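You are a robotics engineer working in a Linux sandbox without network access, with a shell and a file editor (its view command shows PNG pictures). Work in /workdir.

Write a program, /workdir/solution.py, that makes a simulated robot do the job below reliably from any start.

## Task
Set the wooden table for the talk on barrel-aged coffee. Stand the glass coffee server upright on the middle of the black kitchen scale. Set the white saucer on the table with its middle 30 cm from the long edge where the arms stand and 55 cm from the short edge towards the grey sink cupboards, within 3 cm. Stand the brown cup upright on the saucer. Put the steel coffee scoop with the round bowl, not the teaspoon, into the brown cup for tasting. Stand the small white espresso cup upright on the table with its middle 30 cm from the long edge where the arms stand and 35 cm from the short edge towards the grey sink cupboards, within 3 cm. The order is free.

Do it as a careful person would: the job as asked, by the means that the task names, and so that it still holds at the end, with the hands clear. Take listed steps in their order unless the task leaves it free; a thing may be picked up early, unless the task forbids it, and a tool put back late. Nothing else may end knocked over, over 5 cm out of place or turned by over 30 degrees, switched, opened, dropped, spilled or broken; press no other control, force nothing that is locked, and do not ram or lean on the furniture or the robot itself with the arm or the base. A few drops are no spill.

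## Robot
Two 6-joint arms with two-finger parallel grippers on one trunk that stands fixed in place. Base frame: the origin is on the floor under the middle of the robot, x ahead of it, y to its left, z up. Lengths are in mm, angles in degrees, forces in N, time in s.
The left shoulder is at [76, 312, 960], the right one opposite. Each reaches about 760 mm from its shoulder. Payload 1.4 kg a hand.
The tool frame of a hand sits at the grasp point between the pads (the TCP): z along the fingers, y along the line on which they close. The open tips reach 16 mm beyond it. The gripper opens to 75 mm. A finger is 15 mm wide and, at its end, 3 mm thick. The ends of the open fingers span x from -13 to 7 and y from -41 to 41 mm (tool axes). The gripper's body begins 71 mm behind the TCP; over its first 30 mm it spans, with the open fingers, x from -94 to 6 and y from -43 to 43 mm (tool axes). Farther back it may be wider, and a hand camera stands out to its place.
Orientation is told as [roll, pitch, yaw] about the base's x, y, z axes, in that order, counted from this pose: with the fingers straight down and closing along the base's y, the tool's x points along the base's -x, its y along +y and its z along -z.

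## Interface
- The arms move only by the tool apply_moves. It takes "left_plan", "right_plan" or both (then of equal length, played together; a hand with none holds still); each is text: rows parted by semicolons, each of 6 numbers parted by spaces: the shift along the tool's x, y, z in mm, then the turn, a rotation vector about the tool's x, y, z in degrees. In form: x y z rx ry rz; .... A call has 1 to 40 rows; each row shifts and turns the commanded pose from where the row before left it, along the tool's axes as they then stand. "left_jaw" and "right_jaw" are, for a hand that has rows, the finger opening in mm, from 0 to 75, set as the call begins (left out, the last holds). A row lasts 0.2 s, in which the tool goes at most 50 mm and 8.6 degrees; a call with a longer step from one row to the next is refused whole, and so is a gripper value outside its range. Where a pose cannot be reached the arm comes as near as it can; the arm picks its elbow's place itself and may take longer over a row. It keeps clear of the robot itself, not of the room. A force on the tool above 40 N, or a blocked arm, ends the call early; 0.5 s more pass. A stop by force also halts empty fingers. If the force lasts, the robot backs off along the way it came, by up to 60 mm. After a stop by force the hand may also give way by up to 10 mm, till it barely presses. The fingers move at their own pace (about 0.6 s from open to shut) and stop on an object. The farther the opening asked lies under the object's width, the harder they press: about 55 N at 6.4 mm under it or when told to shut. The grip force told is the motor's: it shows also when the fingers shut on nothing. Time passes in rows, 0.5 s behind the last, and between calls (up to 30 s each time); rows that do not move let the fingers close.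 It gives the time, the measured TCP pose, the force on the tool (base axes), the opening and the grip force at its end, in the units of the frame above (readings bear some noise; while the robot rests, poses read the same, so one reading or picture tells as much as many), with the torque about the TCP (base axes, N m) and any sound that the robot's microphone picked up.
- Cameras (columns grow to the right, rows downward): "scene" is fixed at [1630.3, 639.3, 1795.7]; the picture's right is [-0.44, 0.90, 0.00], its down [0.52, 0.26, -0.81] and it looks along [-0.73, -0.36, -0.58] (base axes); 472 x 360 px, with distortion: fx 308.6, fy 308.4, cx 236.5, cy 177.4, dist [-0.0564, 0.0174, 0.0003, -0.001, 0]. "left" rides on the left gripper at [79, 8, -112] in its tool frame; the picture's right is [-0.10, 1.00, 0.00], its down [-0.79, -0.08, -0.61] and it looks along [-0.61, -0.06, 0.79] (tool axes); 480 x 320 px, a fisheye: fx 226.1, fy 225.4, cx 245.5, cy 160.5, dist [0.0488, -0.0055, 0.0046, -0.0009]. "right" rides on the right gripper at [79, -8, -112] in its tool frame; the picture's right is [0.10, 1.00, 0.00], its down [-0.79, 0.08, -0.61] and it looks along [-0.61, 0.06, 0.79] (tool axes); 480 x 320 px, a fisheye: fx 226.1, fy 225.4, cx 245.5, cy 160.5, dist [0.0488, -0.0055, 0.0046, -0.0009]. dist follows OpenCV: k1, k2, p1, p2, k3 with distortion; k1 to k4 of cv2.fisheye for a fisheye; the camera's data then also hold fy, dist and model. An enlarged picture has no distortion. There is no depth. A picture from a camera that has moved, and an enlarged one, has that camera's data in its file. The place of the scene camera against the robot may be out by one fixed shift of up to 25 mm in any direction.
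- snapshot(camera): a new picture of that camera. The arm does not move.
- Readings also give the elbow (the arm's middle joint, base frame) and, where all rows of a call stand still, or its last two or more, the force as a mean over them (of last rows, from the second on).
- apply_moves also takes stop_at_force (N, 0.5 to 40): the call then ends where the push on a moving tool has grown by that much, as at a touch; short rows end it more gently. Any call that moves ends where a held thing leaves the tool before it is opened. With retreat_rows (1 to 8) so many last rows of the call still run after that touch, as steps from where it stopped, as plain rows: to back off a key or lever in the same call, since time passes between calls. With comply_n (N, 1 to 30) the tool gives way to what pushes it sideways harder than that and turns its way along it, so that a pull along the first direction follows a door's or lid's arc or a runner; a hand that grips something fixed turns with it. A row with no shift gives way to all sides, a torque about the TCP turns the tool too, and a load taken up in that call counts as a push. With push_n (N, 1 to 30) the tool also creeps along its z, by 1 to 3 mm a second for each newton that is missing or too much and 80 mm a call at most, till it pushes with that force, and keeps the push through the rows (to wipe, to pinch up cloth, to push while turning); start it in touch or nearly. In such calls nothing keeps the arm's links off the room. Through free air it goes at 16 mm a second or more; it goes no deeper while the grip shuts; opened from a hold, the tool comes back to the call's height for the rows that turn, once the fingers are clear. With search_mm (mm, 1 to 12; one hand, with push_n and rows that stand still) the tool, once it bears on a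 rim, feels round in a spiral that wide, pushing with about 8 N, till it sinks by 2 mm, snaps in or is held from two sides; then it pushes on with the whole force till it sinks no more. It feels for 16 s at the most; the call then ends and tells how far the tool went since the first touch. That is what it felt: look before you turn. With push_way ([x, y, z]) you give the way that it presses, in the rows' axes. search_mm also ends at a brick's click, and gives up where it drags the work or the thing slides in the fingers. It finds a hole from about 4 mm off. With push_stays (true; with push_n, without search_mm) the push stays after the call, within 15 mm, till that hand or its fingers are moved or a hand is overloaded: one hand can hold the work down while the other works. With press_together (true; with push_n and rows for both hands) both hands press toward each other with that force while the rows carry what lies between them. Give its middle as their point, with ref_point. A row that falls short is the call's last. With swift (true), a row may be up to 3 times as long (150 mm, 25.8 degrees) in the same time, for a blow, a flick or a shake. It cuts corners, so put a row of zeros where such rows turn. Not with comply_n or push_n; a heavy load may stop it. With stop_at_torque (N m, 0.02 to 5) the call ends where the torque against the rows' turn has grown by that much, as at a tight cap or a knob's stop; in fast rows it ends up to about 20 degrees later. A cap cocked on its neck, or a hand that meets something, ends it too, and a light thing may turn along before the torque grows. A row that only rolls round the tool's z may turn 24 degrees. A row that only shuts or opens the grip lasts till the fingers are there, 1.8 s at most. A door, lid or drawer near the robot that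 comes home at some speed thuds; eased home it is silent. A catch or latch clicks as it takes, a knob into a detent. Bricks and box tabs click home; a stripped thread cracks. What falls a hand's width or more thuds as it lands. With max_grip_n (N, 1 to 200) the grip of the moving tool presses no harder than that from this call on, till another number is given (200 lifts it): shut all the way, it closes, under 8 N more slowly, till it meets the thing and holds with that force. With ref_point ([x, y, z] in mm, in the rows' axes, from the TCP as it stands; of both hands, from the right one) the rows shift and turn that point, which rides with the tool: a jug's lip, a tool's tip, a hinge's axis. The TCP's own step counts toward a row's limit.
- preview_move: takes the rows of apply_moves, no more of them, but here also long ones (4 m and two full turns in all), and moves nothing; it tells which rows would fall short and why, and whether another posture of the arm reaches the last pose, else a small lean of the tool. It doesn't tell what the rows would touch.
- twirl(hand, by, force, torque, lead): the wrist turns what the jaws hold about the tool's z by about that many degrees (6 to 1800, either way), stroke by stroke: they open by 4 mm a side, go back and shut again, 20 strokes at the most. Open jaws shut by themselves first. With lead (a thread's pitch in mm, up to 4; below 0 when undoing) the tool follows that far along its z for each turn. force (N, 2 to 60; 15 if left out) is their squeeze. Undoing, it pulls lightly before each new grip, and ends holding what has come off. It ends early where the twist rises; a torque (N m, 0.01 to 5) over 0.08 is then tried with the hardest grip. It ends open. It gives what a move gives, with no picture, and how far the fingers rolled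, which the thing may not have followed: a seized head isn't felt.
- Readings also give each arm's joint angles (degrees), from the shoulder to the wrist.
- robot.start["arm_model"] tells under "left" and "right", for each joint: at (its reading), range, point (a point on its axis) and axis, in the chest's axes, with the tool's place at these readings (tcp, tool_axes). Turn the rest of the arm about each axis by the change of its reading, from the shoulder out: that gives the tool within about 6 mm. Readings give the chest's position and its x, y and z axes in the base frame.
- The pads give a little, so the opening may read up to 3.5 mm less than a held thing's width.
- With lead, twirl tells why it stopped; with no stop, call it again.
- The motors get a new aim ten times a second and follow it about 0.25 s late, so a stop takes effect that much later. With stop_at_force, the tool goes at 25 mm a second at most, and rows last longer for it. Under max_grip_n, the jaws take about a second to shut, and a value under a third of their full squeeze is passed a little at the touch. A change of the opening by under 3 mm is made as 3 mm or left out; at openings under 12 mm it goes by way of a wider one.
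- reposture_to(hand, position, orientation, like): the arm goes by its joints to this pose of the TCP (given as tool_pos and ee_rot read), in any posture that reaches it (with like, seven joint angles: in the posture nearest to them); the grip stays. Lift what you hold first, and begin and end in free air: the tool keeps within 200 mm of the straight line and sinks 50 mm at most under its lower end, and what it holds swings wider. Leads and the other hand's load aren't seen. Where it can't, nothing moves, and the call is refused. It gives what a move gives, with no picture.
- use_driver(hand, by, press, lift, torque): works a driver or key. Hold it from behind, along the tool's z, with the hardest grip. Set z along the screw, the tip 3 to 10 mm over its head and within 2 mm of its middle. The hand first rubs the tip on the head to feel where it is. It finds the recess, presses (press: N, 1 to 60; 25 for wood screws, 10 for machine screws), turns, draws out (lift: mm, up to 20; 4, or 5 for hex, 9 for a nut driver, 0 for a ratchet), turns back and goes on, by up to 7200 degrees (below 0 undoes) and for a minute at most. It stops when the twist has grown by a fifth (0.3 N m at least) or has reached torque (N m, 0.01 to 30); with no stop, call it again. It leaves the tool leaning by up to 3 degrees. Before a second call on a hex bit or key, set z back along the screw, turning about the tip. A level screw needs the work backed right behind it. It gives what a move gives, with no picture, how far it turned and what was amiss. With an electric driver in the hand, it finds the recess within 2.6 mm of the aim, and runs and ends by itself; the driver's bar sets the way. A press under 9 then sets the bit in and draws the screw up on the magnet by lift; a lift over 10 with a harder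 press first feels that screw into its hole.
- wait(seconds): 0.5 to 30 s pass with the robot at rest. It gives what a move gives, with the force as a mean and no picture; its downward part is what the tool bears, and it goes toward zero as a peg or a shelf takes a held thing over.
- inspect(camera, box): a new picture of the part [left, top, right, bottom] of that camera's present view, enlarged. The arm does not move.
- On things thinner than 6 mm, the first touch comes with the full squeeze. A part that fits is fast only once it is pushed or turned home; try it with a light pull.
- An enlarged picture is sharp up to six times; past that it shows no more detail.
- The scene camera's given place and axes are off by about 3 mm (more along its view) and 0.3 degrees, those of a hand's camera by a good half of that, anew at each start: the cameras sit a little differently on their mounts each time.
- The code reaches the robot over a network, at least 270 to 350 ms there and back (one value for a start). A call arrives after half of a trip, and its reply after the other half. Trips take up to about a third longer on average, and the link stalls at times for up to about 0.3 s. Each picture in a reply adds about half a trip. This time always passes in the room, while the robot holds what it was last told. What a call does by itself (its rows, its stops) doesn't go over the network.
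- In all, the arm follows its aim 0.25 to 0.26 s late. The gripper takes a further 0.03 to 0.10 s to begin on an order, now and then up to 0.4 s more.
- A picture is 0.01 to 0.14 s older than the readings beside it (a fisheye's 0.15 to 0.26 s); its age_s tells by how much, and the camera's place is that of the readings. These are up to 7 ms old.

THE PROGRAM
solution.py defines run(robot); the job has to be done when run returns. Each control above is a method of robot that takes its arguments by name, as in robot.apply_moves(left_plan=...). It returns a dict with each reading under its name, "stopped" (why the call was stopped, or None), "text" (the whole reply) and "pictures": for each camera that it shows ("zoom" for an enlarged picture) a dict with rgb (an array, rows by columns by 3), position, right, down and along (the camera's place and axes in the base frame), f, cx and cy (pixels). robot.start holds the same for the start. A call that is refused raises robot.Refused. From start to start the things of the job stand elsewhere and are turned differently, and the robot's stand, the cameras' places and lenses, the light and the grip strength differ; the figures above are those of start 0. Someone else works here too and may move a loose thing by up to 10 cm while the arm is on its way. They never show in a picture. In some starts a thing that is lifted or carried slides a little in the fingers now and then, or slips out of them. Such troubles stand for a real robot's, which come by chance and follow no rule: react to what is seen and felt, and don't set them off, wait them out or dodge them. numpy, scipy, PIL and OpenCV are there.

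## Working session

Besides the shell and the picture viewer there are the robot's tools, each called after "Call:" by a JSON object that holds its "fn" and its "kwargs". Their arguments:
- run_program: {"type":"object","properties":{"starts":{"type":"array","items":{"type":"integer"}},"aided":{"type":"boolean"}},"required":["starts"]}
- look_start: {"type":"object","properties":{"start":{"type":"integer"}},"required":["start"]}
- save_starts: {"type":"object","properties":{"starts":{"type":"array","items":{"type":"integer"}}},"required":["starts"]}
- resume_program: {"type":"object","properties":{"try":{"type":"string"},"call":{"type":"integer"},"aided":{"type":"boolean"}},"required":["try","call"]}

Start 0 reads:
clock: 0.0
left_tool_pos: [237.3, 460.5, 1033.2]
left_ee_rot: [-0.3, 0.0, 0.3]
left_wrist_force: [0.2, -0.7, 0.5]
left_wrist_torque: [0.01, 0.02, 0.01]
left_finger_gap: 74.9
left_grip_force: 0.1
left_joint angles: [-36.2, 1.6, 0.0, 90.9, 87.8, 89.7, -35.9]
left_elbow: [82.0, 316.0, 1224.2]
right_tool_pos: [379.5, -407.1, 884.4]
right_ee_rot: [0.3, -0.3, 0.5]
right_wrist_force: [-0.3, 0.8, 0.3]
right_wrist_torque: [-0.03, -0.02, -0.03]
right_finger_gap: 74.9
right_grip_force: 0.0
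right_joint angles: [-16.5, 26.1, 0.0, 94.3, 59.4, 89.6, -17.0]
right_elbow: [191.1, -339.0, 1197.0]
chest position: [-0.1, 0.0, 960.1]
chest axes: [[1.0, 0.0, 0.0], [0.0, 1.0, 0.0], [0.0, 0.0, 1.0]]
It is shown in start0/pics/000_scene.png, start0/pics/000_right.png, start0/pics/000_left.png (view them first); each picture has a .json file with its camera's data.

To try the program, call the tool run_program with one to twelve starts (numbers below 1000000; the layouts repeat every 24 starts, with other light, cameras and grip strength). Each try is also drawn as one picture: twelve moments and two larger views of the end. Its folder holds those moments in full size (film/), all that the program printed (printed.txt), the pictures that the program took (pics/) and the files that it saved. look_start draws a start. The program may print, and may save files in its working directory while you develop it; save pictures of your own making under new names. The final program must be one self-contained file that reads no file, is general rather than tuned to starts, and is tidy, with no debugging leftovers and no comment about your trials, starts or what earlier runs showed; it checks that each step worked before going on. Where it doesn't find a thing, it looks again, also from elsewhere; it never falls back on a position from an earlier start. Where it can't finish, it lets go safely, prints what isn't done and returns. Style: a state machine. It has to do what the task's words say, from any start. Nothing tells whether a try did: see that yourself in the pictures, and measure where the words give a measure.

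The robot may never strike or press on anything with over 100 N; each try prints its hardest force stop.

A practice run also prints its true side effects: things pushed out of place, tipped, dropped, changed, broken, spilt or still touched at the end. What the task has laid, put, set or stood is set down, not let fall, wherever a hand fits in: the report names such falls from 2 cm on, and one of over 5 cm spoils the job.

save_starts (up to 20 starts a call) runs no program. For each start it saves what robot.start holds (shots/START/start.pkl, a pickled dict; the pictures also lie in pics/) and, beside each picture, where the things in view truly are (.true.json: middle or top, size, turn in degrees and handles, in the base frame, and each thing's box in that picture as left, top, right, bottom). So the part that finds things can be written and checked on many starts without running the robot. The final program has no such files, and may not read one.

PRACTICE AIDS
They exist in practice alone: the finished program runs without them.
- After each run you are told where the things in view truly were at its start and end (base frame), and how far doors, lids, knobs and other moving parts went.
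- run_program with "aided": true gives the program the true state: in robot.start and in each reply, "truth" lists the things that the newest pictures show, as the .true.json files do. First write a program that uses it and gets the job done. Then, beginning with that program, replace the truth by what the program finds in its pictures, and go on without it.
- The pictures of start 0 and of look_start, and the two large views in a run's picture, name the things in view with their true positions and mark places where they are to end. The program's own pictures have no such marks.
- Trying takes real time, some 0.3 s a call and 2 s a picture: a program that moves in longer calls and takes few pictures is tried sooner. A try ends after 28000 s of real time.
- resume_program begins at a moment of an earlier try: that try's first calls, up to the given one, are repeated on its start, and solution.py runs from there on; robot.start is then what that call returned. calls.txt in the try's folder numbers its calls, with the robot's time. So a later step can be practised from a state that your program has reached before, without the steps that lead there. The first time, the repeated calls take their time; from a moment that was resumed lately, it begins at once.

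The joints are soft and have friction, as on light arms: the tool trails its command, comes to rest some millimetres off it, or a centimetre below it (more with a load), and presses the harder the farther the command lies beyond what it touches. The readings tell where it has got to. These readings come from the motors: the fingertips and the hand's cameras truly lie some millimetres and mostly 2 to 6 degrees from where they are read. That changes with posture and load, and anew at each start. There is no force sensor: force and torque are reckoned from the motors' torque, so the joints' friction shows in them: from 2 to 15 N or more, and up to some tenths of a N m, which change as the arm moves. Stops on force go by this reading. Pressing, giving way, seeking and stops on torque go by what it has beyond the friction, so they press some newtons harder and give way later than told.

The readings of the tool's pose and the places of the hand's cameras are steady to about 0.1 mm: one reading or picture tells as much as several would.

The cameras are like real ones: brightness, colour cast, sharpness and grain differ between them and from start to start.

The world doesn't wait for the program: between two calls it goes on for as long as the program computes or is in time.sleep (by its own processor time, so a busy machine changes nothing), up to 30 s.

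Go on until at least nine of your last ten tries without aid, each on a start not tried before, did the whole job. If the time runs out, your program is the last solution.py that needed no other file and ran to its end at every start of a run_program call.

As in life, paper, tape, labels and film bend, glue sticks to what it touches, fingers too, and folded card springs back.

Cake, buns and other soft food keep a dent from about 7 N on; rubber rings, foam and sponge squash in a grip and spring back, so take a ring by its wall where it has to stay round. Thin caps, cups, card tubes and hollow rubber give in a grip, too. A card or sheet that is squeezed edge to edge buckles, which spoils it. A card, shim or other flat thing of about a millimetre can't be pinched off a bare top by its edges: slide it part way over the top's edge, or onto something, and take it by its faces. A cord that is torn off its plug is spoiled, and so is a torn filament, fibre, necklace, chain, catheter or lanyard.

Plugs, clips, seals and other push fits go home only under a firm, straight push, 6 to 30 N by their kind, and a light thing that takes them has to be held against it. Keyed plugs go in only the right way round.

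```bash
cd /workdir; ls -laR . | head -50; for f in start0/pics/*.json; do echo $f; cat $f; echo; done; nproc; free -g; python3 -c "import cv2, scipy, numpy; print(cv2.__version__, scipy.__version__, numpy.__version__)"; pip list 2>/dev/null
```

```text
.:
total 16
drwxr-xr-x  4 agent agent 4096 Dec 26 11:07 .
drwxr-xr-x 22 root  root  4096 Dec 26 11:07 ..
drwxr-xr-x  2 agent agent 4096 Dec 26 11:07 pics
drwxr-xr-x  3 agent agent 4096 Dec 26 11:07 start0

./pics:
total 8
drwxr-xr-x 2 agent agent 4096 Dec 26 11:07 .
drwxr-xr-x 4 agent agent 4096 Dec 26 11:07 ..

./start0:
total 12
drwxr-xr-x 3 agent agent 4096 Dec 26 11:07 .
drwxr-xr-x 4 agent agent 4096 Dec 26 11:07 ..
drwxr-xr-x 2 agent agent 4096 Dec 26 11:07 pics

./start0/pics:
total 644
drwxr-xr-x 2 agent agent   4096 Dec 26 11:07 .
drwxr-xr-x 3 agent agent   4096 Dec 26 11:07 ..
-rw-r--r-- 1 agent agent    275 Jan  1  1970 000_left.json
-rw-r--r-- 1 agent agent 214626 Jan  1  1970 000_left.png
-rw-r--r-- 1 agent agent    272 Jan  1  1970 000_right.json
-rw-r--r-- 1 agent agent 178253 Jan  1  1970 000_right.png
-rw-r--r-- 1 agent agent    273 Jan  1  1970 000_scene.json
-rw-r--r-- 1 agent agent 238929 Jan  1  1970 000_scene.png
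start0/pics/000_left.json
{"position": [157.8, 469.1, 1145.7], "right": [0.0917, 0.9957, -0.0067], "down": [0.7882, -0.0685, 0.6117], "along": [0.6087, -0.0614, -0.7911], "f": 226.1, "cx": 245.5, "cy": 160.5, "fy": 225.4, "dist": [0.0488, -0.0055, 0.0046, -0.0009], "model": "fisheye", "age_s": 0.205}
start0/pics/000_right.json
{"position": [299.3, -415.8, 997.2], "right": [-0.1064, 0.9943, 0.0048], "down": [0.783, 0.0808, 0.6167], "along": [0.6128, 0.0693, -0.7872], "f": 226.1, "cx": 245.5, "cy": 160.5, "fy": 225.4, "dist": [0.0488, -0.0055, 0.0046, -0.0009], "model": "fisheye", "age_s": 0.215}
start0/pics/000_scene.json
{"position": [1630.3, 639.3, 1795.7], "right": [-0.4407, 0.8977, 0.0], "down": [0.5224, 0.2565, -0.8132], "along": [-0.73, -0.3584, -0.5819], "f": 308.6, "cx": 236.5, "cy": 177.4, "fy": 308.4, "dist": [-0.0564, 0.0174, 0.0003, -0.001, 0], "model": "radial", "age_s": 0.122}
2
               total        used        free      shared  buff/cache   available
Mem:               3           0           3           0           0           3
Swap:              0           0           0
4.12.0 1.16.1 2.3.5
```

View /workdir/start0/pics/000_scene.png

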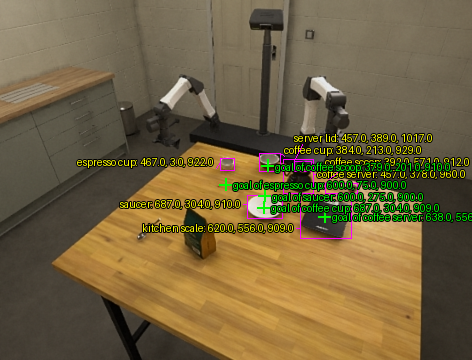

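View /workdir/start0/pics/000_right.png

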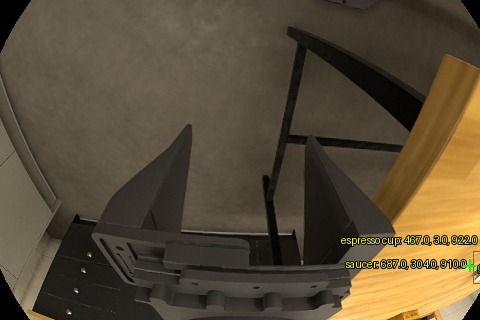

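View /workdir/start0/pics/000_left.png

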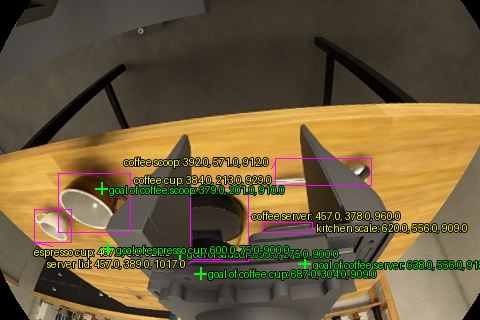

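Call:
{"fn": "save_starts", "kwargs": {"starts": [0,1,2,3,4,5,6,7,8,9,10,11]}}

```text
shots/0: start.pkl, pics/000_scene.true.json, pics/000_right.true.json, pics/000_left.true.json
shots/1: start.pkl, pics/000_scene.true.json, pics/000_right.true.json, pics/000_left.true.json
shots/2: start.pkl, pics/000_scene.true.json, pics/000_right.true.json, pics/000_left.true.json
shots/3: start.pkl, pics/000_scene.true.json, pics/000_right.true.json, pics/000_left.true.json
shots/4: start.pkl, pics/000_scene.true.json, pics/000_right.true.json, pics/000_left.true.json
shots/5: start.pkl, pics/000_scene.true.json, pics/000_right.true.json, pics/000_left.true.json
shots/6: start.pkl, pics/000_scene.true.json, pics/000_right.true.json, pics/000_left.true.json
shots/7: start.pkl, pics/000_scene.true.json, pics/000_right.true.json, pics/000_left.true.json
shots/8: start.pkl, pics/000_scene.true.json, pics/000_right.true.json, pics/000_left.true.json
shots/9: start.pkl, pics/000_scene.true.json, pics/000_right.true.json, pics/000_left.true.json
shots/10: start.pkl, pics/000_scene.true.json, pics/000_right.true.json, pics/000_left.true.json
shots/11: start.pkl, pics/000_scene.true.json, pics/000_right.true.json, pics/000_left.true.json
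```

```bash
cd /workdir; ls shots/0 shots/0/pics; cat shots/0/pics/000_scene.true.json; echo; python3 -c "
import pickle
d=pickle.load(open('shots/0/start.pkl','rb'))
for k,v in d.items():
    if k=='pictures':
        for c,p in v.items(): print(c,{a:(b if a!='rgb' else b.shape) for a,b in p.items()})
    else: print(k,':',v)
"
```

```text
shots/0:
pics
start.pkl

shots/0/pics:
000_left.json
000_left.png
000_left.true.json
000_right.json
000_right.png
000_right.true.json
000_scene.json
000_scene.png
000_scene.true.json
{"time_s": 0.0, "things": [{"name": "coffee server", "centre": [457.0, 378.0, 960.0], "size": [147.0, 124.0, 119.0], "yaw": 91.0, "tilt": 0, "foot_top_z": [900.0, 1019.0], "handles": [[458.0, 312.0, 970.0]], "box": [283, 159, 313, 193]}, {"name": "kitchen scale pan", "top": [638.0, 556.0, 918.0], "size": [146.0, 140.0], "yaw": -90.0}, {"name": "saucer", "centre": [687.0, 304.0, 910.0], "size": [150.0, 148.0, 20.0], "yaw": -152.0, "tilt": 0, "foot_top_z": [900.0, 920.0], "box": [247, 195, 282, 218]}, {"name": "tasting table", "top": [800.0, 325.0, 900.0], "size": [1165.0, 960.0], "yaw": -90.0}, {"name": "coffee cup", "centre": [384.0, 213.0, 929.0], "size": [125.0, 99.0, 59.0], "yaw": -113.0, "tilt": 0, "foot_top_z": [900.0, 959.0], "handles": [[406.0, 266.0, 934.0]], "box": [259, 153, 280, 171]}, {"name": "espresso cup", "centre": [467.0, 3.0, 922.0], "size": [93.0, 73.0, 44.0], "yaw": 54.0, "tilt": 0, "foot_top_z": [900.0, 944.0], "handles": [[442.0, -31.0, 925.0]], "box": [220, 158, 234, 170]}, {"name": "coffee scoop", "centre": [392.0, 571.0, 912.0], "size": [147.0, 40.0, 25.0], "yaw": -85.0, "tilt": 1, "foot_top_z": [898.0, 925.0], "box": [325, 183, 357, 193]}, {"name": "server lid", "centre": [457.0, 389.0, 1017.0], "size": [79.0, 79.0, 22.0], "yaw":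 91.0, "tilt": 0, "foot_top_z": [1006.0, 1028.0], "box": [294, 161, 311, 171]}, {"name": "kitchen scale", "centre": [620.0, 556.0, 909.0], "size": [170.0, 220.0, 18.0], "yaw": -90.0, "tilt": 0, "foot_top_z": [900.0, 918.0], "box": [300, 195, 351, 238]}]}
stopped : None
text : clock: 0.0
left_tool_pos: [237.3, 460.5, 1033.2]
left_ee_rot: [-0.3, 0.0, 0.3]
left_wrist_force: [0.2, -0.7, 0.5]
left_wrist_torque: [0.01, 0.02, 0.01]
left_finger_gap: 74.9
left_grip_force: 0.1
left_joint angles: [-36.2, 1.6, 0.0, 90.9, 87.8, 89.7, -35.9]
left_elbow: [82.0, 316.0, 1224.2]
right_tool_pos: [379.5, -407.1, 884.4]
right_ee_rot: [0.3, -0.3, 0.5]
right_wrist_force: [-0.3, 0.8, 0.3]
right_wrist_torque: [-0.03, -0.02, -0.03]
right_finger_gap: 74.9
right_grip_force: 0.0
right_joint angles: [-16.5, 26.1, 0.0, 94.3, 59.4, 89.6, -17.0]
right_elbow: [191.1, -339.0, 1197.0]
chest position: [-0.1, 0.0, 960.1]
chest axes: [[1.0, 0.0, 0.0], [0.0, 1.0, 0.0], [0.0, 0.0, 1.0]]
clock : 0.0
left_tool_pos : [237.3, 460.5, 1033.2]
left_ee_rot : [-0.3, 0.0, 0.3]
left_wrist_force : [0.2, -0.7, 0.5]
left_wrist_torque : [0.01, 0.02, 0.01]
left_finger_gap : 74.9
left_grip_force : 0.1
left_joint angles : [-36.2, 1.6, 0.0, 90.9, 87.8, 89.7, -35.9]
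left_elbow : [82.0, 316.0, 1224.2]
right_tool_pos : [379.5, -407.1, 884.4]
right_ee_rot : [0.3, -0.3, 0.5]
right_wrist_force : [-0.3, 0.8, 0.3]
right_wrist_torque : [-0.03, -0.02, -0.03]
right_finger_gap : 74.9
right_grip_force : 0.0
right_joint angles : [-16.5, 26.1, 0.0, 94.3, 59.4, 89.6, -17.0]
right_elbow : [191.1, -339.0, 1197.0]
chest position : [-0.1, 0.0, 960.1]
chest axes : [[1.0, 0.0, 0.0], [0.0, 1.0, 0.0], [0.0, 0.0, 1.0]]
scene {'position': array([1630.3,  639.3, 1795.7]), 'right': array([-0.4407,  0.8977,  0.    ]), 'down': array([ 0.5224,  0.2565, -0.8132]), 'along': array([-0.73  , -0.3584, -0.5819]), 'f': 308.6, 'cx': 236.5, 'cy': 177.4, 'fy': 308.4, 'dist': array([-0.0564,  0.0174,  0.0003, -0.001 ,  0.    ]), 'model': 'radial', 'age_s': 0.122, 'rgb': (360, 472, 3)}
right {'position': array([ 299.3, -415.8,  997.2]), 'right': array([-0.1064,  0.9943,  0.0048]), 'down': array([0.783 , 0.0808, 0.6167]), 'along': array([ 0.6128,  0.0693, -0.7872]), 'f': 226.1, 'cx': 245.5, 'cy': 160.5, 'fy': 225.4, 'dist': array([ 0.0488, -0.0055,  0.0046, -0.0009]), 'model': 'fisheye', 'age_s': 0.215, 'rgb': (320, 480, 3)}
left {'position': array([ 157.8,  469.1, 1145.7]), 'right': array([ 0.0917,  0.9957, -0.0067]), 'down': array([ 0.7882, -0.0685,  0.6117]), 'along': array([ 0.6087, -0.0614, -0.7911]), 'f': 226.1, 'cx': 245.5, 'cy': 160.5, 'fy': 225.4, 'dist': array([ 0.0488, -0.0055,  0.0046, -0.0009]), 'model': 'fisheye', 'age_s': 0.205, 'rgb': (320, 480, 3)}
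arm_model : {'left': {'at': [-36.18, 1.55, 0.0, 90.89, 87.78, 89.74, -35.87], 'range': [[-148.0, 173.0], [-88.0, 118.0], [0.0, 0.0], [2.0, 175.0], [-88.0, 88.0], [2.0, 178.0], [-118.0, 118.0]], 'point': [[60.0, 300.0, -40.9], [76.2, 311.8, 0.0], [76.2, 311.8, 0.0], [81.9, 316.0, 263.9], [281.6, 462.0, 313.4], [313.2, 485.2, 239.3], [281.3, 461.7, 204.1]], 'axis': [[0.0, 0.0, -1.0], [-0.5903, 0.8072, 0.0], [0.0, 0.0, 0.0], [-0.5903, 0.8072, 0.0], [-0.5903, 0.8072, 0.0], [0.8072, 0.5903, -0.0038], [0.0004, 0.0059, 1.0]], 'slides': [False, False, False, False, False, False, False], 'tcp': [237.3, 460.7, 73.1], 'tool_axes': [[-1.0, -0.0053, 0.0005], [-0.0053, 1.0, -0.0059], [-0.0004, -0.0059, -1.0]]}, 'right': {'at': [-16.54, 26.1, 0.0, 94.28, 59.38, 89.58, -17.02], 'range': [[-148.0, 173.0], [-88.0, 118.0], [0.0, 0.0], [2.0, 175.0], [-88.0, 88.0], [2.0, 178.0], [-118.0, 118.0]], 'point': [[60.0, -300.0, -40.9], [79.2, -305.7, 0.0], [79.2, -305.7, 0.0], [190.5, -338.7, 237.1], [422.2, -407.6, 164.9], [460.4, -418.9, 91.1], [422.7, -407.5, 55.6]], 'axis': [[0.0, 0.0, 1.0], [0.2847, 0.9586, 0.0], [0.0, 0.0, 0.0], [0.2847, 0.9586, 0.0], [0.2847, 0.9586, 0.0], [-0.9586, 0.2847, -0.0041], [0.006, 0.0058, -1.0]], 'slides': [False, False, False, False, False, False, False], 'tcp': [379.5, -407.1, -75.6], 'tool_axes': [[-0.9999, -0.0083, -0.0061], [-0.0083, 0.9999, 0.0058], [0.006, 0.0058, -1.0]]}}
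```

Call:
{"fn": "save_starts", "kwargs": {"starts": [12,13,14,15,16,17,18,19,20,21,22,23]}}

```text
shots/12: start.pkl, pics/000_scene.true.json, pics/000_right.true.json, pics/000_left.true.json
shots/13: start.pkl, pics/000_scene.true.json, pics/000_right.true.json, pics/000_left.true.json
shots/14: start.pkl, pics/000_scene.true.json, pics/000_right.true.json, pics/000_left.true.json
shots/15: start.pkl, pics/000_scene.true.json, pics/000_right.true.json, pics/000_left.true.json
shots/16: start.pkl, pics/000_scene.true.json, pics/000_right.true.json, pics/000_left.true.json
shots/17: start.pkl, pics/000_scene.true.json, pics/000_right.true.json, pics/000_left.true.json
shots/18: start.pkl, pics/000_scene.true.json, pics/000_right.true.json, pics/000_left.true.json
shots/19: start.pkl, pics/000_scene.true.json, pics/000_right.true.json, pics/000_left.true.json
shots/20: start.pkl, pics/000_scene.true.json, pics/000_right.true.json, pics/000_left.true.json
shots/21: start.pkl, pics/000_scene.true.json, pics/000_right.true.json, pics/000_left.true.json
shots/22: start.pkl, pics/000_scene.true.json, pics/000_right.true.json, pics/000_left.true.json
shots/23: start.pkl, pics/000_scene.true.json, pics/000_right.true.json, pics/000_left.true.json
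```

```bash
cd /workdir; mkdir -p dev; cat > dev/summ.py <<'E'
import pickle, json, numpy as np, cv2
ims=[]
for s in range(24):
    d=pickle.load(open(f'shots/{s}/start.pkl','rb'))
    th={}
    for c in ['scene','left','right']:
        for t in json.load(open(f'shots/{s}/pics/000_{c}.true.json'))['things']:
            th.setdefault(t['name'],t)
    print('---',s,'L',d['left_tool_pos'],d['left_ee_rot'],'R',d['right_tool_pos'],d['right_ee_rot'],'cam',d['scene']['position'],d['scene']['along'],d['scene']['f'],d['scene']['rgb'].shape, d['chest position'])
    for n in sorted(th):
        t=th[n]
        print('   ',n,t.get('centre',t.get('top')),t['size'],t['yaw'],t.get('tilt'),t.get('foot_top_z'),t.get('handles',''))
    ims.append(d['scene']['rgb'])
for k in range(2):
    rows=[np.hstack(ims[k*12+r*3:k*12+r*3+3]) for r in range(4)]
    cv2.imwrite(f'dev/all{k}.png',np.vstack(rows)[:,:,::-1])
E
python3 dev/summ.py
```

```text
Traceback (most recent call last):
  File "/workdir/dev/summ.py", line 9, in <module>
    print('---',s,'L',d['left_tool_pos'],d['left_ee_rot'],'R',d['right_tool_pos'],d['right_ee_rot'],'cam',d['scene']['position'],d['scene']['along'],d['scene']['f'],d['scene']['rgb'].shape, d['chest position'])
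                                                                                                          ~^^^^^^^^^
KeyError: 'scene'
```

```bash
cd /workdir; sed -i "s/d\['scene'\]/d['pictures']['scene']/g" dev/summ.py; python3 dev/summ.py
```

```text
--- 0 L [237.3, 460.5, 1033.2] [-0.3, 0.0, 0.3] R [379.5, -407.1, 884.4] [0.3, -0.3, 0.5] cam [1630.3  639.3 1795.7] [-0.73   -0.3584 -0.5819] 308.6 (360, 472, 3) [-0.1, 0.0, 960.1]
    coffee cup [384.0, 213.0, 929.0] [125.0, 99.0, 59.0] -113.0 0 [900.0, 959.0] [[406.0, 266.0, 934.0]]
    coffee scoop [392.0, 571.0, 912.0] [147.0, 40.0, 25.0] -85.0 1 [898.0, 925.0] 
    coffee server [457.0, 378.0, 960.0] [147.0, 124.0, 119.0] 91.0 0 [900.0, 1019.0] [[458.0, 312.0, 970.0]]
    espresso cup [467.0, 3.0, 922.0] [93.0, 73.0, 44.0] 54.0 0 [900.0, 944.0] [[442.0, -31.0, 925.0]]
    kitchen scale [620.0, 556.0, 909.0] [170.0, 220.0, 18.0] -90.0 0 [900.0, 918.0] 
    kitchen scale pan [638.0, 556.0, 918.0] [146.0, 140.0] -90.0 None None 
    saucer [687.0, 304.0, 910.0] [150.0, 148.0, 20.0] -152.0 0 [900.0, 920.0] 
    server lid [457.0, 389.0, 1017.0] [79.0, 79.0, 22.0] 91.0 0 [1006.0, 1028.0] 
    tasting table [800.0, 325.0, 900.0] [1165.0, 960.0] -90.0 None None 
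--- 1 L [307.5, 297.8, 884.8] [-0.4, -0.5, -0.6] R [292.6, -376.2, 884.0] [0.3, -0.2, 0.4] cam [1393.9 -875.4 1885.8] [-0.5025  0.3384 -0.7956] 256.2 (360, 472, 3) [0.1, -0.1, 960.0]
    coffee cup [397.0, -186.0, 929.0] [125.0, 99.0, 59.0] -96.0 0 [900.0, 959.0] [[404.0, -129.0, 934.0]]
    coffee scoop [437.0, 299.0, 912.0] [147.0, 40.0, 25.0] 77.0 1 [898.0, 925.0] 
    coffee server [442.0, 1.0, 960.0] [147.0, 124.0, 119.0] -90.0 0 [900.0, 1019.0] [[442.0, 67.0, 970.0]]
    espresso cup [432.0, -486.0, 922.0] [93.0, 73.0, 44.0] -56.0 0 [900.0, 944.0] [[408.0, -451.0, 925.0]]
    kitchen scale [612.0, 170.0, 909.0] [170.0, 220.0, 18.0] -90.0 0 [900.0, 918.0] 
    kitchen scale pan [630.0, 170.0, 918.0] [146.0, 140.0] -90.0 None None Traceback (most recent call last):
  File "/workdir/dev/summ.py", line 12, in <module>
    print('   ',n,t.get('centre',t.get('top')),t['size'],t['yaw'],t.get('tilt'),t.get('foot_top_z'),t.get('handles',''))
                                               ~^^^^^^^^
KeyError: 'size'
```

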